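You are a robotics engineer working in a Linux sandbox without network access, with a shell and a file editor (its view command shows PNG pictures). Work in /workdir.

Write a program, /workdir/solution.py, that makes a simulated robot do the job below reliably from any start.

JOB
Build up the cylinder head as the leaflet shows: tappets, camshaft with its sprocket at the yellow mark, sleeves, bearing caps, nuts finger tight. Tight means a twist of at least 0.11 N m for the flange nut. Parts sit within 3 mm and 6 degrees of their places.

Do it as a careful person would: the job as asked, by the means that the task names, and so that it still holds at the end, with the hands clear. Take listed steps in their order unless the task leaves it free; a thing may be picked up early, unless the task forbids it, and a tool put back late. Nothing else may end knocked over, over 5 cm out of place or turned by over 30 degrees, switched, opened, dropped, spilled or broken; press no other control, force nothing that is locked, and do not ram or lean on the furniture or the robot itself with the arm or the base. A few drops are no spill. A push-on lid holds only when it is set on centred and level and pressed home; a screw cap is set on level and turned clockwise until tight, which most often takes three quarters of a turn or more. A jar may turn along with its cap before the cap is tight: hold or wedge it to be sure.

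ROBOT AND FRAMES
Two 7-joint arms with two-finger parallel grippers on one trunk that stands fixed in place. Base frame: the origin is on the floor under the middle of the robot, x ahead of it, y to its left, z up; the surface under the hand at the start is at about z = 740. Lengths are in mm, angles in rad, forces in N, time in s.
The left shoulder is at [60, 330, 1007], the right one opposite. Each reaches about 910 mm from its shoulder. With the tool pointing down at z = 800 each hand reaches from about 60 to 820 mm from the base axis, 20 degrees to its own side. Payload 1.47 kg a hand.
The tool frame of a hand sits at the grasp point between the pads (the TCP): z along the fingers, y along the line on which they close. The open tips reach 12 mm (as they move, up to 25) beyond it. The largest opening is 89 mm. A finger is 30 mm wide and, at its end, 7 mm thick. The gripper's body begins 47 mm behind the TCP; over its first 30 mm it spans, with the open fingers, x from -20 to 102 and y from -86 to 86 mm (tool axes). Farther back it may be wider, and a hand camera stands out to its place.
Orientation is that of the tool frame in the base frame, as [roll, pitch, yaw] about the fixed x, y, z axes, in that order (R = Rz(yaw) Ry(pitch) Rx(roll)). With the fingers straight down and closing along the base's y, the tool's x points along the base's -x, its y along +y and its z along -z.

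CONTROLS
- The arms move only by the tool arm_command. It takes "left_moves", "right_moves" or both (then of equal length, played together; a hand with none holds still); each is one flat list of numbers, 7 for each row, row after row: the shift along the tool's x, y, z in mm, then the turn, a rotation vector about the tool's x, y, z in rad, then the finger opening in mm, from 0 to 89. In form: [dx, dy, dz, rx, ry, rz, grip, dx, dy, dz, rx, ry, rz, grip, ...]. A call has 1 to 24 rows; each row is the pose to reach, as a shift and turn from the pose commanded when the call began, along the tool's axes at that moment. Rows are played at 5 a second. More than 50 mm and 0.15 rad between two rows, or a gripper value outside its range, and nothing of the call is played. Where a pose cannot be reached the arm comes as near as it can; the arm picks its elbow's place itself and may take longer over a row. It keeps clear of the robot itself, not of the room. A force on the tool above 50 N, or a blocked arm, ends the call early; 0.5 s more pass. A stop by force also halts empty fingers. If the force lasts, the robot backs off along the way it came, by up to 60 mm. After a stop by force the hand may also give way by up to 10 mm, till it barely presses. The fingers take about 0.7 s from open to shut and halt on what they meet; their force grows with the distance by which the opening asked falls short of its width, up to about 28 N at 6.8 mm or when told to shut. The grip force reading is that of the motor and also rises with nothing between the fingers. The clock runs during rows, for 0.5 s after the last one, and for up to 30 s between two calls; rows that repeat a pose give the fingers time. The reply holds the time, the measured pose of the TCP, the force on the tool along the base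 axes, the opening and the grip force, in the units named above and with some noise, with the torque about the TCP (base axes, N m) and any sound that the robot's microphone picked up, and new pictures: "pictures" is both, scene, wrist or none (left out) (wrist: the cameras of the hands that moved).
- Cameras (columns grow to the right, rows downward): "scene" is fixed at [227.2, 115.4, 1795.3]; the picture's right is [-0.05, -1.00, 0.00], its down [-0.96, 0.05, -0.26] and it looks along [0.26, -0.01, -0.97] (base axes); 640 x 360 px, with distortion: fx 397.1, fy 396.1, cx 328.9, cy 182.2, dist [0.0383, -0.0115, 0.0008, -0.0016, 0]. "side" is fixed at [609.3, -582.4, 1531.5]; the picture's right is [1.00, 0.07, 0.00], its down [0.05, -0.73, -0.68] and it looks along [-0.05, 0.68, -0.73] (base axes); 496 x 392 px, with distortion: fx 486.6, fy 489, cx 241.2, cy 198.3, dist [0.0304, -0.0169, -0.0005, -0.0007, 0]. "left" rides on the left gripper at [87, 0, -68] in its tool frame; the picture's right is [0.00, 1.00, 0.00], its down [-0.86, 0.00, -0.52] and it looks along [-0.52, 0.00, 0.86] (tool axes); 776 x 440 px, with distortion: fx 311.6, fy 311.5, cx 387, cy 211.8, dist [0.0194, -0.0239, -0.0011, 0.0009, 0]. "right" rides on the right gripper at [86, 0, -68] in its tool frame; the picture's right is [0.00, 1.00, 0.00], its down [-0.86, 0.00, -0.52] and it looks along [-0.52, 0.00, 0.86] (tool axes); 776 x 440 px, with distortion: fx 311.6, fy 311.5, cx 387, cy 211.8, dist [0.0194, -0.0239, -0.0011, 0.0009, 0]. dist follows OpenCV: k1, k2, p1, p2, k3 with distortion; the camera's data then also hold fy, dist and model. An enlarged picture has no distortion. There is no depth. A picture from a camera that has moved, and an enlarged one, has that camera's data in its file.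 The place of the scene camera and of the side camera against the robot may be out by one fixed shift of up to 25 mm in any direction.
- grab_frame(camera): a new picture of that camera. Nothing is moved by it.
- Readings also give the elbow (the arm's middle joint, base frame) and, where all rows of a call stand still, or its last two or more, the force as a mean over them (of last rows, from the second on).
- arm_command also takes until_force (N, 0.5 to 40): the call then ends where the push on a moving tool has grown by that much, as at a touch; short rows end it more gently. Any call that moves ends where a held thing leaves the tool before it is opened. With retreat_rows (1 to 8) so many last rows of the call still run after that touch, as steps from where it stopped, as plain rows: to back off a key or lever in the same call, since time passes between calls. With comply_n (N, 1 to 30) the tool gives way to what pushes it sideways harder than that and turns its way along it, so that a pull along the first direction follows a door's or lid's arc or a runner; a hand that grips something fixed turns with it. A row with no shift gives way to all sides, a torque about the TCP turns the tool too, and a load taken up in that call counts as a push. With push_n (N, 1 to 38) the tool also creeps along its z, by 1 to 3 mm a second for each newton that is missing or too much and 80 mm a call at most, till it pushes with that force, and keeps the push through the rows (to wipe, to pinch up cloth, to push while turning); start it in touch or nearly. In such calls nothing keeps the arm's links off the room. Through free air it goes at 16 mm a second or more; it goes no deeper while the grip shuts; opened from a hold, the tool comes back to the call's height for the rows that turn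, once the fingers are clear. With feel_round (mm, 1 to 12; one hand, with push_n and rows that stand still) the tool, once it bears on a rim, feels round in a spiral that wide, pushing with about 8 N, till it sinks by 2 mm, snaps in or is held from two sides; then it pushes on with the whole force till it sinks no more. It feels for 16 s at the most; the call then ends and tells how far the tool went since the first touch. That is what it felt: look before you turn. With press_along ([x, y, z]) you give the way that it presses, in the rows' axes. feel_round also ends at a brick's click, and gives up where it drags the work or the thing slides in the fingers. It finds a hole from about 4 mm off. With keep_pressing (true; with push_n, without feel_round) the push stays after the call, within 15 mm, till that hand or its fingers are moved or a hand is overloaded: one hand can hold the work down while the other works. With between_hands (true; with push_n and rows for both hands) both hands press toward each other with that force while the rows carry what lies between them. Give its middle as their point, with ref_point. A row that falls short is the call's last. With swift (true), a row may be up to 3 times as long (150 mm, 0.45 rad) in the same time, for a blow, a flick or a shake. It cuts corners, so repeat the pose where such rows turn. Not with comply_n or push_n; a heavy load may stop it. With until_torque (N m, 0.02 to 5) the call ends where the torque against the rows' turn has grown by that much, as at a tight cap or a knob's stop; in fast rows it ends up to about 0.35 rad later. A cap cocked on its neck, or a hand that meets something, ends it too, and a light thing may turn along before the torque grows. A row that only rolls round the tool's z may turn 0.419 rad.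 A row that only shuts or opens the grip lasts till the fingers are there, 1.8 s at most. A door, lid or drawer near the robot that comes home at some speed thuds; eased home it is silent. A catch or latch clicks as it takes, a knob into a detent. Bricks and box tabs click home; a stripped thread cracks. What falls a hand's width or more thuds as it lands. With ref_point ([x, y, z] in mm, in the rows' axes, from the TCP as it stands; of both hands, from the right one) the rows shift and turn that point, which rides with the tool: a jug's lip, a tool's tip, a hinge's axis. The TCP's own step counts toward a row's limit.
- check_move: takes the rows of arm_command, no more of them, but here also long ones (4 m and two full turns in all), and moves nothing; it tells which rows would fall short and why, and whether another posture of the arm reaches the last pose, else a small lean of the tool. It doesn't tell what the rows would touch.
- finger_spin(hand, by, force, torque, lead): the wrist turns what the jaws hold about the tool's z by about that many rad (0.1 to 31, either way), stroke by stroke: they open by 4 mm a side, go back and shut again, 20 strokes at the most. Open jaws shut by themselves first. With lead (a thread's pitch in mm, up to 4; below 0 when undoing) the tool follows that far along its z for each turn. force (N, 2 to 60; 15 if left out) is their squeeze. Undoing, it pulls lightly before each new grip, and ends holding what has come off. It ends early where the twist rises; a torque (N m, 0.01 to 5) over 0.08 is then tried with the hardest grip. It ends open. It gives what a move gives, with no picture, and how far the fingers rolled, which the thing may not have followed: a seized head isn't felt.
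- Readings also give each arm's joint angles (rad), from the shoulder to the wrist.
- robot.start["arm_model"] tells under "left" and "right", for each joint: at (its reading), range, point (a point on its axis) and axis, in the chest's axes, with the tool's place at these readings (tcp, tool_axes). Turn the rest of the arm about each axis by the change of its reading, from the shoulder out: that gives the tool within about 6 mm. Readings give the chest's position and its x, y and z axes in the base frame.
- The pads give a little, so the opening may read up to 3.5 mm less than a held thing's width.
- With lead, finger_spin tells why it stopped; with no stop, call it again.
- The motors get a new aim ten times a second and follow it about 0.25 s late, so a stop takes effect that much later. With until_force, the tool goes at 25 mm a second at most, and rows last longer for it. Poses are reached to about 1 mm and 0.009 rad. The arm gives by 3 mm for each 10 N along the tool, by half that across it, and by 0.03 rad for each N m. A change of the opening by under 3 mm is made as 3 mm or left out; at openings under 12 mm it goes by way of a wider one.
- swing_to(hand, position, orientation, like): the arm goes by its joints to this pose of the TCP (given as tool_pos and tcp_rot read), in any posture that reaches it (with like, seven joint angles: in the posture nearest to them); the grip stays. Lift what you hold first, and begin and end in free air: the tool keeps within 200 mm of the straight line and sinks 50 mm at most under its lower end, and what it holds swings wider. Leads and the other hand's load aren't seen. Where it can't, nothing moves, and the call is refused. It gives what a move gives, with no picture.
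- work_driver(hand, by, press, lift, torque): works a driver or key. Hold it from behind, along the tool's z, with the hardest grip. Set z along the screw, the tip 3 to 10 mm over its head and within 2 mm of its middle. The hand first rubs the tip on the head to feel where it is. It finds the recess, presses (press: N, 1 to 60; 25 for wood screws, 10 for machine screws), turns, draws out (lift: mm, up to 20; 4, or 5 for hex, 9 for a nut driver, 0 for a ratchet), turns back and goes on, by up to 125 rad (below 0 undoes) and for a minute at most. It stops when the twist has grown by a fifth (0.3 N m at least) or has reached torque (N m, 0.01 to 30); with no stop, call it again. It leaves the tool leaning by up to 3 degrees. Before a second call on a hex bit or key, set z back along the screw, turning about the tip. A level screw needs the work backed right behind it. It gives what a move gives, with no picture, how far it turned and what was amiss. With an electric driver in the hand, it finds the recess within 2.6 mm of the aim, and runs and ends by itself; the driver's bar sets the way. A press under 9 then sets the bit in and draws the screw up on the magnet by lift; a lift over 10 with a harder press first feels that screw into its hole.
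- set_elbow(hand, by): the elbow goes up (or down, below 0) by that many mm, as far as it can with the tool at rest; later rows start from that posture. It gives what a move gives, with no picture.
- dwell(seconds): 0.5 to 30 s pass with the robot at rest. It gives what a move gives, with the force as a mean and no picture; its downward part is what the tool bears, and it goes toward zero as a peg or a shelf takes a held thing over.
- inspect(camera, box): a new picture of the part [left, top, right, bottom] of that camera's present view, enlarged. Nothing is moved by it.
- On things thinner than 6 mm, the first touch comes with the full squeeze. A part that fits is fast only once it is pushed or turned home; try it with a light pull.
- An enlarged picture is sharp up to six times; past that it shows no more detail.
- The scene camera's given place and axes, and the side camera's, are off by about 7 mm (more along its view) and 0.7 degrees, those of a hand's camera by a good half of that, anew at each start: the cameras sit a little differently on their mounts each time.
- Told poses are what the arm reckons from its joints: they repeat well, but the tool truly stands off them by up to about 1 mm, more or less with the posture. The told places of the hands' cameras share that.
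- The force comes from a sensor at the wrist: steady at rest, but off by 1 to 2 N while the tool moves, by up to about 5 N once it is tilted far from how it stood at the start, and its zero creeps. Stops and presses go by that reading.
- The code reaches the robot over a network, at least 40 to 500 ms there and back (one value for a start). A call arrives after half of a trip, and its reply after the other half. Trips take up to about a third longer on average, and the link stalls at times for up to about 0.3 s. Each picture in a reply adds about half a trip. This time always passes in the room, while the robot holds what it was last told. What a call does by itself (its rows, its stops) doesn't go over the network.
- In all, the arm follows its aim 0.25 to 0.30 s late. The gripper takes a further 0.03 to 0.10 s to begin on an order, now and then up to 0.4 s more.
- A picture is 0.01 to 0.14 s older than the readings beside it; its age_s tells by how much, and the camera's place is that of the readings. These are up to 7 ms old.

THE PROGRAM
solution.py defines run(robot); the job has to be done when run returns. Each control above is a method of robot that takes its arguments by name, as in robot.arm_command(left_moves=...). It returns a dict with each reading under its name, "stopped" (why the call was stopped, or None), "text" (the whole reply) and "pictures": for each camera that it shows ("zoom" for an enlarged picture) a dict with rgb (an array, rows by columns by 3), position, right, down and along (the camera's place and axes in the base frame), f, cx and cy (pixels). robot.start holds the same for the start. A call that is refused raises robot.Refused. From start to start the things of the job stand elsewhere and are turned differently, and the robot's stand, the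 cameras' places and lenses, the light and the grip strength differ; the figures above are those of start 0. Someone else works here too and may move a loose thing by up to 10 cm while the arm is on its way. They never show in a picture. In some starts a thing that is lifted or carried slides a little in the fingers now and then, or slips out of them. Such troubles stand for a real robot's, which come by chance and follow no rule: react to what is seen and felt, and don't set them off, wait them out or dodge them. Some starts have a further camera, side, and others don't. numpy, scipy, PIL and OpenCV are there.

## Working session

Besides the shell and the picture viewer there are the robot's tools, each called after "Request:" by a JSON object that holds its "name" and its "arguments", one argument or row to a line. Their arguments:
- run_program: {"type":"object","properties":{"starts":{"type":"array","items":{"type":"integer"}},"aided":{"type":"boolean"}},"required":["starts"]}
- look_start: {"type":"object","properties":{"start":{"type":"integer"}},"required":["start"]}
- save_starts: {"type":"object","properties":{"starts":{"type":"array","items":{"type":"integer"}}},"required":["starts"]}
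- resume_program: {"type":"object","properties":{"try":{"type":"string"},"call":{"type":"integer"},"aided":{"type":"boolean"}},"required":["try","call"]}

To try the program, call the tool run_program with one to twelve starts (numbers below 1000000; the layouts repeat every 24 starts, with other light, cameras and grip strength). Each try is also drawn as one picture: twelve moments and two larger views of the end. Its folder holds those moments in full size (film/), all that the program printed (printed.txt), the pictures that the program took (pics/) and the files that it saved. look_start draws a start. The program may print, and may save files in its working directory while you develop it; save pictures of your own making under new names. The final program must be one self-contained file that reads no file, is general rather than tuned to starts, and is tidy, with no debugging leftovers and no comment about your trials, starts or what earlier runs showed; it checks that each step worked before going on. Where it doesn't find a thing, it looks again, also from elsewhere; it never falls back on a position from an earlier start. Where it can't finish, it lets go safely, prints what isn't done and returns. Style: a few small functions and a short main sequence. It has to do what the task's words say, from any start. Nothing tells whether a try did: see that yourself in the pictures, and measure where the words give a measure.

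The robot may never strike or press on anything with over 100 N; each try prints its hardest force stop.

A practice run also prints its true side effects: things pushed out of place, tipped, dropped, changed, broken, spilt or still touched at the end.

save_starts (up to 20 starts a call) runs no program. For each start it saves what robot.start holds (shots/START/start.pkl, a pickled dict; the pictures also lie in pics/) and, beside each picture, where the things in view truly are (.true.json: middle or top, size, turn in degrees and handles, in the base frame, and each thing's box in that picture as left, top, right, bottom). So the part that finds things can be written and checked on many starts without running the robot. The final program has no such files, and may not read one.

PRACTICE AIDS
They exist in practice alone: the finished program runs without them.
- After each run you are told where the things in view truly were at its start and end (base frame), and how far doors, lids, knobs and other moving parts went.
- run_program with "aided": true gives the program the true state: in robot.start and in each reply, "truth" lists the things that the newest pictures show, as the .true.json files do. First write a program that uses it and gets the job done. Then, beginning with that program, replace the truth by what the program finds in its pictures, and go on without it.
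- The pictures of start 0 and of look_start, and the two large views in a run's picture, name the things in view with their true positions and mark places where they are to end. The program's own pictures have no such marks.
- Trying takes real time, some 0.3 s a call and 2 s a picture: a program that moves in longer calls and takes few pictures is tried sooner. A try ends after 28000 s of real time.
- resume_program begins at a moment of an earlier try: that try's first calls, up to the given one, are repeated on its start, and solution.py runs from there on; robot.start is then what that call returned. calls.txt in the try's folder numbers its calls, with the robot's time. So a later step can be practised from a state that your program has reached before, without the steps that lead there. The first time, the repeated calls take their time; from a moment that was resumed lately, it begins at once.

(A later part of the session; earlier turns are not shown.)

Request:
{"name": "run_program", "arguments": {
  "starts": [1,4,7,8,13,15,17,22],
  "aided": true
}}

```text
start 1: the program ran to its end; ended at 1681 s after 548 calls; force stops 0; side effects: none; picture: runs/049_start1/film.png
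truly, at the start (base frame, mm): small tappet middle [458.0, 168.0, 754.0], turned -21.0 degrees; large tappet middle [477.0, -54.0, 754.0], turned -102.0 degrees; large tappet middle [510.0, -229.0, 754.0], turned -111.0 degrees; small tappet middle [475.0, 92.0, 754.0], turned -133.0 degrees; small tappet middle [475.0, 16.0, 754.0], turned -159.0 degrees; large tappet middle [451.0, -239.0, 754.0], turned -104.0 degrees; camshaft middle [546.0, -7.0, 774.0], turned -89.0 degrees; dowel sleeve middle [555.0, 260.0, 748.0], turned -161.0 degrees; bearing cap middle [614.0, 304.0, 750.0], turned 85.0 degrees; dowel sleeve middle [515.0, 221.0, 748.0], turned -95.0 degrees; bearing cap middle [636.0, 236.0, 750.0], turned 73.0 degrees; flange nut middle [624.0, -197.0, 746.0], turned -157.0 degrees; flange nut middle [745.0, -246.0, 746.0], turned 91.0 degrees; flange nut middle [636.0, -315.0, 746.0], turned -16.0 degrees; flange nut middle [776.0, -197.0, 746.0], turned 158.0 degrees; camshaft rest middle [545.0, 9.0, 757.0], turned -89.0 degrees
truly, at the end (base frame, mm): small tappet middle [458.0, 168.0, 754.0], turned -21.0 degrees; large tappet middle [477.0, -54.0, 754.0], turned -102.0 degrees; large tappet middle [510.0, -229.0, 754.0], turned -111.0 degrees; small tappet middle [475.0, 92.0, 754.0], turned -133.0 degrees; small tappet middle [475.0, 16.0, 754.0], turned -159.0 degrees; large tappet middle [451.0, -239.0, 754.0], turned -104.0 degrees; camshaft middle [683.0, -21.0, 850.0], turned -88.0 degrees; dowel sleeve middle [555.0, 260.0, 748.0], turned -161.0 degrees; bearing cap middle [649.0, -10.0, 808.0], turned 98.0 degrees; dowel sleeve middle [515.0, 221.0, 748.0], turned -95.0 degrees; bearing cap middle [479.0, -155.0, 750.0], turned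 32.0 degrees; flange nut middle [515.0, 175.0, 746.0], turned -26.0 degrees; flange nut middle [745.0, -246.0, 746.0], turned 91.0 degrees; flange nut middle [636.0, -315.0, 746.0], turned -16.0 degrees; flange nut middle [776.0, -197.0, 746.0], turned 158.0 degrees; plug boot middle [462.0, -424.0, 749.0], turned -178.0 degrees
w72>seat OK
[134] drop[-180  -22  128] at[-201  -36   12] up-0.1 end0.0 e2/7; w72>0.0 at[ 129 -195   11] up-0.0 end-0.0 e1/0; w72>0.9 at[ 127 -194   10] up1.0 end0.0 e1/1; w20>seat OK
[223] drop[ 50   0 151] at[ 81 115  11] up0.0 end0.0 e1/0; w74>0.0 at[-143 -126   12] up-0.0 end-0.1 e2/0; w20>0.0 at[-139 -139   10] up1.0 end0.0 e1/0; w20>seat OK
[323] drop[-67 -27 148] at[-64 -95  10] up-1.0 end-0.0 e1/0; w72>-0.4 at[ 123 -201   11] up-0.0 end0.0 e1/1; w72>0.9 at[ 61 -87  10] up1.0 end-0.0 e1/0; w72>seat OK
TROUBLE 470 pick the left arm was stopped in row 3 (left hand): the held thing left the tool; the commanded pose is now the measured one
[420] drop[-12  -8 148] at[  4 -35  71] up0.0 end0.0 e3/1; w72>0.0 at[  4 -33  69] up0.0 end-0.1 e1/2; w72>1.0 at[ 129 -193   10] up1.0 end-0.0 e1/0; w20>seat OK
TROUBLE 548 choose no bearing cap was found where it can be taken
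[519] drop[ 131 -193   40] at[ 142 -210   11] up-0.0 end-0.0 e2/2; no bearing cap was found where it can be taken
real 4589 s

start 4: the program ran to its end; ended at 919 s after 303 calls; force stops 0; side effects: none; picture: runs/049_start4/film.png
truly, at the start (base frame, mm): small tappet middle [458.0, 161.0, 754.0], turned 2.0 degrees; large tappet middle [465.0, -25.0, 754.0], turned 150.0 degrees; large tappet middle [539.0, -204.0, 754.0], turned -76.0 degrees; small tappet middle [423.0, 81.0, 754.0], turned 74.0 degrees; small tappet middle [482.0, 93.0, 754.0], turned -16.0 degrees; large tappet middle [464.0, -154.0, 754.0], turned 51.0 degrees; camshaft middle [576.0, -9.0, 774.0], turned -84.0 degrees; dowel sleeve middle [491.0, 280.0, 748.0], turned 35.0 degrees; bearing cap middle [752.0, 256.0, 750.0], turned -13.0 degrees; dowel sleeve middle [526.0, 227.0, 748.0], turned -1.0 degrees; bearing cap middle [660.0, 268.0, 750.0], turned 156.0 degrees; flange nut middle [614.0, -208.0, 746.0], turned 132.0 degrees; flange nut middle [824.0, -245.0, 746.0], turned -152.0 degrees; flange nut middle [546.0, -300.0, 746.0], turned 147.0 degrees; flange nut middle [759.0, -314.0, 746.0], turned -105.0 degrees
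truly, at the end (base frame, mm): small tappet middle [458.0, 161.0, 754.0], turned 2.0 degrees; large tappet middle [465.0, -25.0, 754.0], turned 150.0 degrees; large tappet middle [539.0, -204.0, 754.0], turned -76.0 degrees; small tappet middle [423.0, 81.0, 754.0], turned 74.0 degrees; small tappet middle [482.0, 93.0, 754.0], turned -16.0 degrees; large tappet middle [464.0, -154.0, 754.0], turned 51.0 degrees; camshaft middle [705.0, -15.0, 850.0], turned -88.0 degrees; dowel sleeve middle [491.0, 280.0, 748.0], turned 35.0 degrees; bearing cap middle [707.0, 237.0, 750.0], turned -102.0 degrees; dowel sleeve middle [526.0, 227.0, 748.0], turned -1.0 degrees; bearing cap middle [599.0, -4.0, 753.0], turned 20.0 degrees; flange nut middle [614.0, -208.0, 746.0], turned 132.0 degrees; flange nut middle [824.0, -245.0, 746.0], turned -152.0 degrees; flange nut middle [546.0, -300.0, 746.0], turned 147.0 degrees; flange nut middle [759.0, -314.0, 746.0], turned -105.0 degrees; camshaft rest middle [549.0, -1.0, 757.0], turned -90.0 degrees
w20>seat OK
[139] drop[-220  -27   40] at[-285  -52   11] up-0.0 end-0.0 e1/1; w20>0.0 at[-149 -167   11] up0.0 end-0.0 e1/0; w72>0.9 at[-149 -162   10] up1.0 end0.0 e1/1; w20>seat OK
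[207] drop[ 31 -15 148] at[   1 -106   14] up-0.5 end-0.0 e1/4; w20>seat OK
TROUBLE 303 choose no bearing cap was found where it can be taken
[247] drop[-217   48   39] at[-235   10   12] up0.0 end0.1 e3/0; no bearing cap was found where it can be taken
real 2815 s

start 7: the program ran to its end; ended at 4674 s after 1529 calls; force stops 0; side effects: cam cap0 is still touched; picture: runs/049_start7/film.png
truly, at the start (base frame, mm): small tappet middle [503.0, 33.0, 754.0], turned -78.0 degrees; large tappet middle [390.0, -132.0, 754.0], turned -67.0 degrees; large tappet middle [408.0, -206.0, 754.0], turned -105.0 degrees; small tappet middle [473.0, 138.0, 754.0], turned 63.0 degrees; small tappet middle [395.0, -39.0, 754.0], turned -83.0 degrees; large tappet middle [497.0, -388.0, 754.0], turned 72.0 degrees; camshaft middle [496.0, -163.0, 774.0], turned -92.0 degrees; dowel sleeve middle [580.0, 210.0, 748.0], turned -132.0 degrees; bearing cap middle [659.0, 210.0, 750.0], turned -49.0 degrees; dowel sleeve middle [396.0, 15.0, 748.0], turned 164.0 degrees; bearing cap middle [705.0, 108.0, 750.0], turned -91.0 degrees; flange nut middle [584.0, -371.0, 746.0], turned -160.0 degrees; flange nut middle [621.0, -305.0, 746.0], turned 22.0 degrees; flange nut middle [583.0, -485.0, 746.0], turned 162.0 degrees; flange nut middle [637.0, -387.0, 746.0], turned 10.0 degrees; camshaft rest middle [496.0, -147.0, 757.0], turned -92.0 degrees
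truly, at the end (base frame, mm): small tappet middle [502.0, 28.0, 754.0], turned -77.0 degrees; large tappet middle [390.0, -132.0, 754.0], turned -67.0 degrees; large tappet middle [408.0, -206.0, 754.0], turned -105.0 degrees; small tappet middle [473.0, 139.0, 754.0], turned 63.0 degrees; small tappet middle [395.0, -39.0, 754.0], turned -83.0 degrees; large tappet middle [497.0, -388.0, 754.0], turned 72.0 degrees; camshaft middle [642.0, -102.0, 850.0], turned -89.0 degrees; dowel sleeve middle [580.0, 210.0, 748.0], turned -132.0 degrees; bearing cap middle [435.0, 79.0, 770.0], turned -82.0 degrees; dowel sleeve middle [396.0, 15.0, 748.0], turned 164.0 degrees; bearing cap middle [705.0, 108.0, 750.0], turned -91.0 degrees; flange nut middle [584.0, -371.0, 746.0], turned -160.0 degrees; flange nut middle [450.0, -2.0, 746.0], turned 12.0 degrees; flange nut middle [583.0, -485.0, 746.0], turned 162.0 degrees; flange nut middle [637.0, -387.0, 746.0], turned 10.0 degrees; camshaft rest middle [495.0, -147.0, 757.0], turned -93.0 degrees
w20>seat OK
TROUBLE 266 pick the fingers missed the bearing cap
TROUBLE 384 pick the fingers missed the bearing cap
TROUBLE 505 pick the fingers missed the bearing cap
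TROUBLE 623 pick the fingers missed the bearing cap
TROUBLE 742 pick the fingers missed the bearing cap
TROUBLE 855 pick the fingers missed the bearing cap
TROUBLE 973 pick the fingers missed the bearing cap
TROUBLE 1091 pick the fingers missed the bearing cap
TROUBLE 1124 pick the right arm was stopped in row 3 (right hand): the held thing left the tool; the commanded pose is now the measured one
TROUBLE 1142 pick the hand met something above the bearing cap
[147] drop[-99   3 132] at[-91  60  72] up-0.0 end0.0 e80/61; w72>0.0 at[-112   60   75] up-0.0 end0.0 e74/61; w72>0.0 at[-136   56   77] up0.0 end0.4 e72/58; w20>0.0 at[-118   51   85] up0.1 end0.5 e54/41; w20>0.0 at[-116   51   88] up0.1 end-0.5 e45/3; w20>0.0 at[-110   54   75] up0.0 end-0.0 e55/4; w72>0.0 at[-118   50   85] up0.1 end0.5 e47/2; w20>0.0 at[-117   50   88] up0.1 end0.5 e44/0; w72>0.0 at[-106   -5   85] up0.1 end0.0 e34/1; w73>0.1 at[-93   1  93] up0.0 end0.4 e145/87; w27>0.0 at[-180  231   10] up-1.0 end-0.0 e1/0; w70>-1.0 at[ 203 -190   10] up-1.0 end-0.0 e1/0; w72>-0.4 at[ 197 -194   11] up0.0 end-0.0 e1/1; w72>0.9 at[ 207 -190   10] up1.0 end0.0 e1/0; w20>seat OK
[1255] drop[ 168 -141   40] at[ 177 -159   10] up1.0 end-0.0 e0/1; w20>seat OK
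[1278] drop[ 115 -116   57] at[192 -99  11] up-0.0 end-0.0 e2/2; w72>0.9 at[-164 -205   10] up1.0 end0.0 e2/0; w20>seat OK
[1338] drop[-162 -205   40] at[-164 -206   10] up1.0 end0.0 e1/0; w20>seat OK
[1363] drop[-109 -108   66] at[-155 -117   10] up-1.0 end-0.0 e1/0; w72>-0.4 at[-171 -202   11] up0.0 end0.0 e1/1; w72>0.9 at[-162 -200   10] up1.0 end0.0 e2/0; w20>seat OK
[1444] drop[-17 -66 124] at[ -45 -153   10] up-1.0 end0.0 e1/0; w72>-0.4 at[-171 -209   11] up-0.0 end0.0 e2/1; w72>0.9 at[-167 -204   10] up1.0 end0.0 e1/0; w20>seat OK
real 9177 s

start 8: the program ran to its end; ended at 1039 s after 404 calls; force stops 0; side effects: cam cap0 is still touched; picture: runs/049_start8/film.png
truly, at the start (base frame, mm): small tappet middle [474.0, 70.0, 754.0], turned -139.0 degrees; large tappet middle [457.0, -163.0, 754.0], turned 167.0 degrees; large tappet middle [399.0, -191.0, 754.0], turned -6.0 degrees; small tappet middle [427.0, -13.0, 754.0], turned 68.0 degrees; small tappet middle [475.0, -95.0, 754.0], turned -97.0 degrees; large tappet middle [464.0, -267.0, 754.0], turned -53.0 degrees; camshaft middle [548.0, -72.0, 774.0], turned -87.0 degrees; dowel sleeve middle [541.0, 193.0, 748.0], turned 114.0 degrees; bearing cap middle [697.0, 171.0, 750.0], turned 76.0 degrees; dowel sleeve middle [556.0, 137.0, 748.0], turned 115.0 degrees; bearing cap middle [698.0, 113.0, 750.0], turned -63.0 degrees; flange nut middle [576.0, -278.0, 746.0], turned 19.0 degrees; flange nut middle [702.0, -337.0, 746.0], turned 46.0 degrees; flange nut middle [531.0, -266.0, 746.0], turned -73.0 degrees; flange nut middle [644.0, -487.0, 746.0], turned -9.0 degrees; camshaft rest middle [546.0, -57.0, 757.0], turned -87.0 degrees
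truly, at the end (base frame, mm): small tappet middle [474.0, 70.0, 754.0], turned -139.0 degrees; large tappet middle [456.0, -162.0, 754.0], turned 167.0 degrees; large tappet middle [399.0, -191.0, 754.0], turned -6.0 degrees; small tappet middle [427.0, -13.0, 754.0], turned 68.0 degrees; small tappet middle [474.0, -97.0, 754.0], turned -94.0 degrees; large tappet middle [466.0, -271.0, 754.0], turned -51.0 degrees; camshaft middle [675.0, -116.0, 850.0], turned -91.0 degrees; dowel sleeve middle [541.0, 193.0, 748.0], turned 114.0 degrees; bearing cap middle [697.0, 170.0, 770.0], turned 76.0 degrees; dowel sleeve middle [556.0, 137.0, 748.0], turned 115.0 degrees; bearing cap middle [493.0, -229.0, 751.0], turned 96.0 degrees; flange nut middle [576.0, -278.0, 746.0], turned 19.0 degrees; flange nut middle [702.0, -337.0, 746.0], turned 46.0 degrees; flange nut middle [531.0, -266.0, 746.0], turned -73.0 degrees; flange nut middle [644.0, -487.0, 746.0], turned -9.0 degrees; fuse middle [840.0, 366.0, 809.0], turned -1.0 degrees
w72>seat OK
[152] drop[-93   5 132] at[-180  122   10] up-1.0 end0.0 e1/0; w72>-0.4 at[-238 -164   11] up0.0 end0.0 e2/1; w72>0.9 at[-228 -169   10] up1.0 end0.0 e1/0; w20>seat OK
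[234] drop[-66 -70 130] at[ -32 -175   12] up0.0 end-0.1 e3/0; w72>0.9 at[  79 -154   10] up1.0 end0.0 e1/0; w20>seat OK
[293] drop[  41 -107   65] at[  64 -120   10] up1.0 end-0.0 e1/0; w20>seat OK
[319] drop[ 55 -46 147] at[ 148 -221   10] up1.0 end0.0 e1/0; w72>seat OK
[356] drop[ 105 -175   36] at[ 143 -208   10] up1.0 end0.0 e1/0; w72>seat OK
[381] drop[ 137 -200   40] at[ 132 -180   10] up1.0 end0.0 e2/0; w72>seat OK
real 2647 s

start 13: the program ran to its end; ended at 2456 s after 910 calls; force stops 0; side effects: cam cap1 on the floor; picture: runs/049_start13/film.png
truly, at the start (base frame, mm): small tappet middle [599.0, 181.0, 754.0], turned 154.0 degrees; large tappet middle [486.0, -45.0, 754.0], turned -171.0 degrees; large tappet middle [615.0, -233.0, 754.0], turned -1.0 degrees; small tappet middle [485.0, 169.0, 754.0], turned -99.0 degrees; small tappet middle [543.0, 34.0, 754.0], turned -70.0 degrees; large tappet middle [498.0, -180.0, 754.0], turned -95.0 degrees; camshaft middle [612.0, -8.0, 774.0], turned -93.0 degrees; dowel sleeve middle [635.0, 288.0, 748.0], turned 72.0 degrees; bearing cap middle [729.0, 273.0, 750.0], turned -102.0 degrees; dowel sleeve middle [575.0, 247.0, 748.0], turned 174.0 degrees; bearing cap middle [768.0, 220.0, 750.0], turned -103.0 degrees; flange nut middle [667.0, -224.0, 746.0], turned 170.0 degrees; flange nut middle [739.0, -211.0, 746.0], turned -30.0 degrees; flange nut middle [539.0, -255.0, 746.0], turned 30.0 degrees; flange nut middle [742.0, -263.0, 746.0], turned -6.0 degrees; plug boot middle [482.0, -392.0, 749.0], turned 177.0 degrees
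truly, at the end (base frame, mm): small tappet middle [599.0, 181.0, 754.0], turned 154.0 degrees; large tappet middle [486.0, -45.0, 754.0], turned -171.0 degrees; large tappet middle [615.0, -233.0, 754.0], turned -1.0 degrees; small tappet middle [485.0, 169.0, 754.0], turned -99.0 degrees; small tappet middle [543.0, 34.0, 754.0], turned -70.0 degrees; large tappet middle [498.0, -180.0, 754.0], turned -95.0 degrees; camshaft middle [743.0, -13.0, 850.0], turned -94.0 degrees; dowel sleeve middle [635.0, 288.0, 748.0], turned 72.0 degrees; bearing cap middle [547.0, 97.0, 750.0], turned -76.0 degrees; dowel sleeve middle [575.0, 247.0, 748.0], turned 174.0 degrees; bearing cap middle [407.0, 317.0, 10.0], turned -112.0 degrees; flange nut middle [667.0, -224.0, 746.0], turned 170.0 degrees; flange nut middle [560.0, 124.0, 746.0], turned -99.0 degrees; flange nut middle [539.0, -255.0, 746.0], turned 30.0 degrees; flange nut middle [742.0, -263.0, 746.0], turned -6.0 degrees; camshaft rest middle [611.0, 7.0, 757.0], turned -93.0 degrees
w20>seat OK
TROUBLE 244 pick the bearing cap is no longer where it was
[235] drop[-166    7  116] at[267  13   5] up1.0 end0.0 e1085/0; w20>seat at[-247  -18   24] up-0.9 end-0.4 e2/0; w20>-0.9 at[ -56 -283   10] up-1.0 end0.0 e2/0; w72>-0.4 at[ -56 -288   10] up0.0 end-0.0 e2/0; w72>0.9 at[ -55 -287   10] up1.0 end0.0 e2/0; w20>seat OK
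TROUBLE 383 pick the left arm was stopped in row 3 (left hand): the held thing left the tool; the commanded pose is now the measured one
[350] drop[-90 -13 131] at[-104  -32   69] up-0.0 end-0.0 e2/1; w72>-0.0 at[-104  -31   68] up-0.0 end-0.0 e2/1; w72>-0.0 at[-160 -211   11] up0.0 end-0.1 e3/0; w72>0.9 at[-170 -205   10] up-0.0 end-0.0 e3/0; w72>0.9 at[-165 -216   10] up1.0 end0.0 e1/1; w20>seat OK
[488] drop[-158 -205   40] at[-169 -231   10] up1.0 end0.0 e3/0; w72>seat OK
TROUBLE 595 pick the fingers missed the bearing cap
[512] drop[ 16 -90 119] at[  7 -85  10] up-1.0 end-0.0 e2/0; w71>-1.0 at[ -60 -285   10] up-1.0 end-0.0 e2/0; w72>-0.4 at[ -51 -288   10] up0.0 end0.0 e2/0; w72>0.9 at[  30 -263   10] up0.0 end-0.0 e2/0; w72>0.9 LOST[([523.0, 185.0, 751.0], 0), ([407.0, 317.0, 10.0], 90)]; w20>1.0 LOST[([462.0, 78.0, 751.0], 0), ([407.0, 317.0, 10.0], 90)]; w20>seat OK
[893] drop[ -55 -160   44] LOST[([547.0, 97.0, 750.0], 90), ([407.0, 317.0, 10.0], 90)];
real 5420 s

start 15: the program ran to its end; ended at 3195 s after 967 calls; force stops 0; side effects: cam cap1 is still touched; picture: runs/049_start15/film.png
truly, at the start (base frame, mm): small tappet middle [497.0, 257.0, 754.0], turned -164.0 degrees; large tappet middle [492.0, 40.0, 754.0], turned -84.0 degrees; large tappet middle [542.0, -148.0, 754.0], turned -108.0 degrees; small tappet middle [492.0, 203.0, 754.0], turned 166.0 degrees; small tappet middle [495.0, -36.0, 754.0], turned -91.0 degrees; large tappet middle [504.0, -88.0, 754.0], turned -67.0 degrees; camshaft middle [591.0, 65.0, 774.0], turned -94.0 degrees; dowel sleeve middle [539.0, 249.0, 748.0], turned -3.0 degrees; bearing cap middle [648.0, 337.0, 750.0], turned -86.0 degrees; dowel sleeve middle [586.0, 284.0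, 748.0], turned -129.0 degrees; bearing cap middle [736.0, 317.0, 750.0], turned 38.0 degrees; flange nut middle [608.0, -149.0, 746.0], turned -109.0 degrees; flange nut middle [664.0, -112.0, 746.0], turned -142.0 degrees; flange nut middle [710.0, -238.0, 746.0], turned -66.0 degrees; flange nut middle [820.0, -105.0, 746.0], turned -93.0 degrees; plug boot middle [522.0, -345.0, 749.0], turned -176.0 degrees
truly, at the end (base frame, mm): small tappet middle [497.0, 257.0, 754.0], turned -164.0 degrees; large tappet middle [492.0, 40.0, 754.0], turned -84.0 degrees; large tappet middle [542.0, -148.0, 754.0], turned -108.0 degrees; small tappet middle [492.0, 203.0, 754.0], turned 166.0 degrees; small tappet middle [495.0, -36.0, 754.0], turned -91.0 degrees; large tappet middle [504.0, -88.0, 754.0], turned -67.0 degrees; camshaft middle [728.0, 66.0, 849.0], turned -86.0 degrees; dowel sleeve middle [539.0, 249.0, 748.0], turned -3.0 degrees; bearing cap middle [583.0, -77.0, 751.0], turned 137.0 degrees; dowel sleeve middle [586.0, 284.0, 748.0], turned -129.0 degrees; bearing cap middle [565.0, -29.0, 771.0], turned -84.0 degrees; flange nut middle [608.0, -149.0, 746.0], turned -109.0 degrees; flange nut middle [492.0, 122.0, 746.0], turned -162.0 degrees; flange nut middle [710.0, -238.0, 746.0], turned -66.0 degrees; flange nut middle [820.0, -105.0, 746.0], turned -93.0 degrees; camshaft rest middle [588.0, 75.0, 757.0], turned -92.0 degrees
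TROUBLE 134 pick the fingers missed the bearing cap
w20>seat at[-305 -113   10] up1.0 end0.0 e2/0; w20>seat OK
[166] drop[-130  -35  133] at[-284 -108   15] up0.0 end-0.2 e6/1; w20>0.0 at[ 142 -163   12] up-0.0 end0.1 e2/0; w72>0.9 at[ 147 -159   11] up1.0 end0.0 e2/1; w20>1.0 at[  12 -198   11] up-0.0 end-0.0 e2/1; w72>0.0 at[ 142 -159   13] up-0.1 end-0.1 e4/7; w20>0.0 at[ 158 -163   10] up1.0 end0.0 e1/0; w72>seat OK
[309] drop[ 99 -70 124] at[  78 -164   12] up-0.2 end0.0 e2/10; w72>0.9 at[ 148 -162   10] up1.0 end0.0 e1/0; w20>seat OK
TROUBLE 517 pick the right arm was stopped in row 3 (right hand): the held thing left the tool; the commanded pose is now the measured one
[373] drop[-11 -30 148] at[   0 -179   13] up-0.1 end-0.1 e5/17; w20>0.0 at[ 145 -158   12] up-0.1 end-0.0 e2/5; w72>0.9 at[ 146 -158   10] up1.0 end0.0 e2/0; w20>1.0 at[  21 -188   10] up-1.0 end0.0 e1/0; w72>-0.4 at[ 139 -162   11] up-0.1 end-0.0 e2/3; w72>0.9 at[ 120 -136   12] up-0.1 end-0.0 e2/6; w20>0.0 at[ 144 -160   11] up0.0 end-0.0 e2/0; w72>0.9 at[ 159 -159   10] up1.0 end0.0 e2/0; w20>seat OK
TROUBLE 746 pick the fingers missed the bearing cap
[598] drop[ 63 -18 148] at[ 64 -53  76] up0.1 end-0.1 e29/18; w72>0.9 at[ 157 -125   10] up-1.0 end-0.0 e2/0; w72>-0.4 at[ 149 -156   11] up0.0 end0.0 e2/1; w72>0.9 at[ 148 -155   10] up1.0 end0.0 e2/0; w20>seat OK
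[830] drop[-189   21   76] at[-196    2   13] up1.0 end-0.1 e3/0; w20>seat OK
[854] drop[-158    2  131] at[-194  -80   10] up-1.0 end-0.0 e2/0; w68>-1.0 at[ 102 -167   10] up-1.0 end0.0 e1/1; w72>-0.4 at[ 103 -169   11] up0.0 end0.0 e2/1; w72>0.9 at[  98 -169   10] up1.0 end0.0 e1/0; w20>seat OK
real 6650 s

start 17: the program ran to its end; ended at 1650 s after 577 calls; force stops 0; side effects: cam cap0 is still touched; picture: runs/049_start17/film.png
truly, at the start (base frame, mm): small tappet middle [345.0, 59.0, 754.0], turned -29.0 degrees; large tappet middle [349.0, -143.0, 754.0], turned -14.0 degrees; large tappet middle [340.0, -215.0, 754.0], turned -67.0 degrees; small tappet middle [326.0, -18.0, 754.0], turned -78.0 degrees; small tappet middle [347.0, -88.0, 754.0], turned -95.0 degrees; large tappet middle [501.0, -355.0, 754.0], turned -57.0 degrees; camshaft middle [432.0, -74.0, 774.0], turned -82.0 degrees; dowel sleeve middle [490.0, 197.0, 748.0], turned 136.0 degrees; bearing cap middle [654.0, 136.0, 750.0], turned 106.0 degrees; dowel sleeve middle [516.0, 162.0, 748.0], turned 165.0 degrees; bearing cap middle [556.0, 129.0, 750.0], turned 9.0 degrees; flange nut middle [565.0, -305.0, 746.0], turned 142.0 degrees; flange nut middle [699.0, -180.0, 746.0], turned -157.0 degrees; flange nut middle [610.0, -415.0, 746.0], turned -88.0 degrees; flange nut middle [703.0, -295.0, 746.0], turned -104.0 degrees; camshaft rest middle [429.0, -58.0, 757.0], turned -82.0 degrees
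truly, at the end (base frame, mm): small tappet middle [345.0, 59.0, 754.0], turned -29.0 degrees; large tappet middle [349.0, -143.0, 754.0], turned -14.0 degrees; large tappet middle [340.0, -215.0, 754.0], turned -67.0 degrees; small tappet middle [326.0, -18.0, 754.0], turned -78.0 degrees; small tappet middle [347.0, -88.0, 754.0], turned -95.0 degrees; large tappet middle [501.0, -355.0, 754.0], turned -57.0 degrees; camshaft middle [593.0, -114.0, 850.0], turned -87.0 degrees; dowel sleeve middle [490.0, 197.0, 748.0], turned 136.0 degrees; bearing cap middle [422.0, 64.0, 771.0], turned -50.0 degrees; dowel sleeve middle [516.0, 162.0, 748.0], turned 165.0 degrees; bearing cap middle [495.0, -1.0, 751.0], turned -162.0 degrees; flange nut middle [417.0, 126.0, 746.0], turned 144.0 degrees; flange nut middle [699.0, -180.0, 746.0], turned -157.0 degrees; flange nut middle [610.0, -415.0, 746.0], turned -88.0 degrees; flange nut middle [703.0, -295.0, 746.0], turned -104.0 degrees; camshaft rest middle [429.0, -58.0, 757.0], turned -82.0 degrees
w20>seat OK
TROUBLE 220 pick the right arm was stopped in row 3 (right hand): the held thing left the tool; the commanded pose is now the measured one
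[140] drop[-152  -12  131] at[-196   35    9] up-1.0 end-0.0 e1/0; w72>-0.4 at[-180 -159   10] up0.0 end-0.0 e1/0; w72>0.9 at[-179 -162    9] up1.0 end0.0 e1/0; w72>seat at[-184 -153    9] up1.0 end0.0 e1/0; w72>seat OK
[246] drop[-82 -81  90] at[-77 -90  10] up0.0 end-0.0 e1/0; w72>0.9 at[-182 -164    9] up1.0 end0.0 e1/0; w72>seat OK
[308] drop[-172 -149   38] at[-198 -141    9] up1.0 end0.0 e1/0; w20>seat OK
TROUBLE 362 pick the left arm was stopped in row 3 (left hand): the held thing left the tool; the commanded pose is now the measured one
[333] drop[-73 -70  76] at[-101  -92    9] up1.0 end-0.0 e1/0; w20>seat at[-228   71    9] up1.0 end0.0 e2/0; w20>seat OK
[387] drop[-192   60   46] at[-210   60    9] up1.0 end0.0 e1/1; w72>seat OK
[411] drop[-115   40  133] at[-101   32   68] up-0.0 end-0.0 e2/0; w72>-0.0 at[-94  36  68] up-1.0 end-0.0 e1/0; w70>-1.0 at[-174 -163    9] up-1.0 end-0.0 e1/0; w72>-0.4 at[-176 -141   10] up-0.0 end-0.0 e1/0; w72>0.9 at[-173 -162    9] up1.0 end-0.0 e2/0; w20>seat at[-170 -162    9] up1.0 end0.0 e2/0; w20>seat OK
real 4114 s

start 22: the program ran to its end; ended at 2019 s after 672 calls; force stops 0; side effects: none; picture: runs/049_start22/film.png
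truly, at the start (base frame, mm): small tappet middle [573.0, 95.0, 754.0], turned 43.0 degrees; large tappet middle [566.0, -20.0, 754.0], turned -76.0 degrees; large tappet middle [555.0, -126.0, 754.0], turned 23.0 degrees; small tappet middle [563.0, 41.0, 754.0], turned -100.0 degrees; small tappet middle [508.0, -28.0, 754.0], turned 65.0 degrees; large tappet middle [550.0, -257.0, 754.0], turned 60.0 degrees; camshaft middle [631.0, -20.0, 774.0], turned -94.0 degrees; dowel sleeve middle [559.0, 234.0, 748.0], turned 157.0 degrees; bearing cap middle [848.0, 234.0, 750.0], turned -53.0 degrees; dowel sleeve middle [619.0, 229.0, 748.0], turned 155.0 degrees; bearing cap middle [731.0, 211.0, 750.0], turned -83.0 degrees; flange nut middle [794.0, -236.0, 746.0], turned -84.0 degrees; flange nut middle [692.0, -255.0, 746.0], turned 54.0 degrees; flange nut middle [784.0, -335.0, 746.0], turned 78.0 degrees; flange nut middle [684.0, -300.0, 746.0], turned -107.0 degrees; plug boot middle [502.0, -412.0, 749.0], turned 176.0 degrees
truly, at the end (base frame, mm): small tappet middle [573.0, 95.0, 754.0], turned 43.0 degrees; large tappet middle [566.0, -20.0, 754.0], turned -76.0 degrees; large tappet middle [555.0, -126.0, 754.0], turned 23.0 degrees; small tappet middle [563.0, 41.0, 754.0], turned -100.0 degrees; small tappet middle [508.0, -28.0, 754.0], turned 65.0 degrees; large tappet middle [550.0, -257.0, 754.0], turned 60.0 degrees; camshaft middle [765.0, -35.0, 850.0], turned -94.0 degrees; dowel sleeve middle [559.0, 234.0, 748.0], turned 157.0 degrees; bearing cap middle [648.0, 126.0, 751.0], turned 161.0 degrees; dowel sleeve middle [619.0, 229.0, 748.0], turned 155.0 degrees; bearing cap middle [657.0, -178.0, 751.0], turned 28.0 degrees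; flange nut middle [597.0, 160.0, 746.0], turned -54.0 degrees; flange nut middle [692.0, -255.0, 746.0], turned 54.0 degrees; flange nut middle [784.0, -335.0, 746.0], turned 78.0 degrees; flange nut middle [684.0, -300.0, 746.0], turned -107.0 degrees; camshaft rest middle [628.0, -2.0, 757.0], turned -91.0 degrees
w20>seat OK
[163] drop[-81  -9 144] at[-88 -39  74] up-0.9 end0.1 e3/0; w72>-0.4 at[ 157 -125   11] up0.0 end0.1 e2/1; w20>0.0 at[ 151 -129   11] up-0.1 end-0.1 e2/3; w72>0.9 at[ 151 -131   10] up1.0 end0.0 e1/0; w20>seat OK
[277] drop[ 127 -109   39] at[165 -97  10] up1.0 end0.0 e1/0; w20>seat OK
[300] drop[-246   61   36] at[-274   46    9] up1.0 end0.0 e2/0; w20>1.0 at[-136 -128   10] up1.0 end0.0 e1/2; w20>seat OK
[345] drop[-62 -74 121] at[-116  -99   10] up-1.0 end0.0 e2/0; w69>-1.0 at[-135 -127   10] up-1.0 end0.0 e2/0; w71>-1.0 at[-135 -128   10] up-1.0 end0.0 e2/0; w72>-1.0 at[-135 -128   10] up-1.0 end0.0 e2/0; w72>-1.0 at[-135 -127   10] up-1.0 end0.0 e2/0; w72>-1.0 at[-135 -128   10] up-1.0 end0.0 e2/0; w72>-1.0 at[-136 -127   10] up-1.0 end0.0 e2/0; w72>-1.0 at[-136 -128   10] up-1.0 end0.0 e2/0; w72>-1.0 at[-135 -128   10] up-1.0 end0.0 e2/0; w72>-1.0 at[-136 -130   10] up-1.0 end0.0 e2/0; w71>-1.0 at[-135 -128   10] up-1.0 end0.0 e2/0; w71>-1.0 at[-136 -127   10] up-1.0 end-0.0 e2/0; w70>-1.0 at[-135 -127   10] up-1.0 end0.0 e2/0; w70>-1.0 at[-133 -125   10] up-1.0 end0.0 e2/0; w72>-1.0 at[-135 -128   10] up-1.0 end0.0 e2/0; no bearing cap could be brought onto its seat
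real 5393 s
```

```bash
cd /workdir; ls; ls runs | tail -30; wc -l src/*; cat build.sh
```

```text
__pycache__
bak
build.sh
dbuild.py
pics
runs
shots
solution.py
src
start0
w
045_start71
046_start48
047_start48
047_start62
047_start66
047_start69
047_start70
047_start78
047_start80
047_start81
047_start85
047_start87
047_start88
047_start89
048_start1
048_start13
048_start15
048_start17
048_start22
048_start4
048_start7
048_start8
049_start1
049_start13
049_start15
049_start17
049_start22
049_start4
049_start7
049_start8
  317 src/a_geometry.py
  132 src/b_vision.py
  222 src/c_hand.py
  273 src/d_parts.py
  313 src/e_plan.py
  343 src/f_work.py
   36 src/g_main.py
  125 src/zdebug.txt
 1761 total
#!/bin/sh
# ./build.sh [debug files...]
cd /workdir && cat src/[a-z]_*.py "$@" > solution.py && python3 -m py_compile solution.py && wc -l solution.py
```

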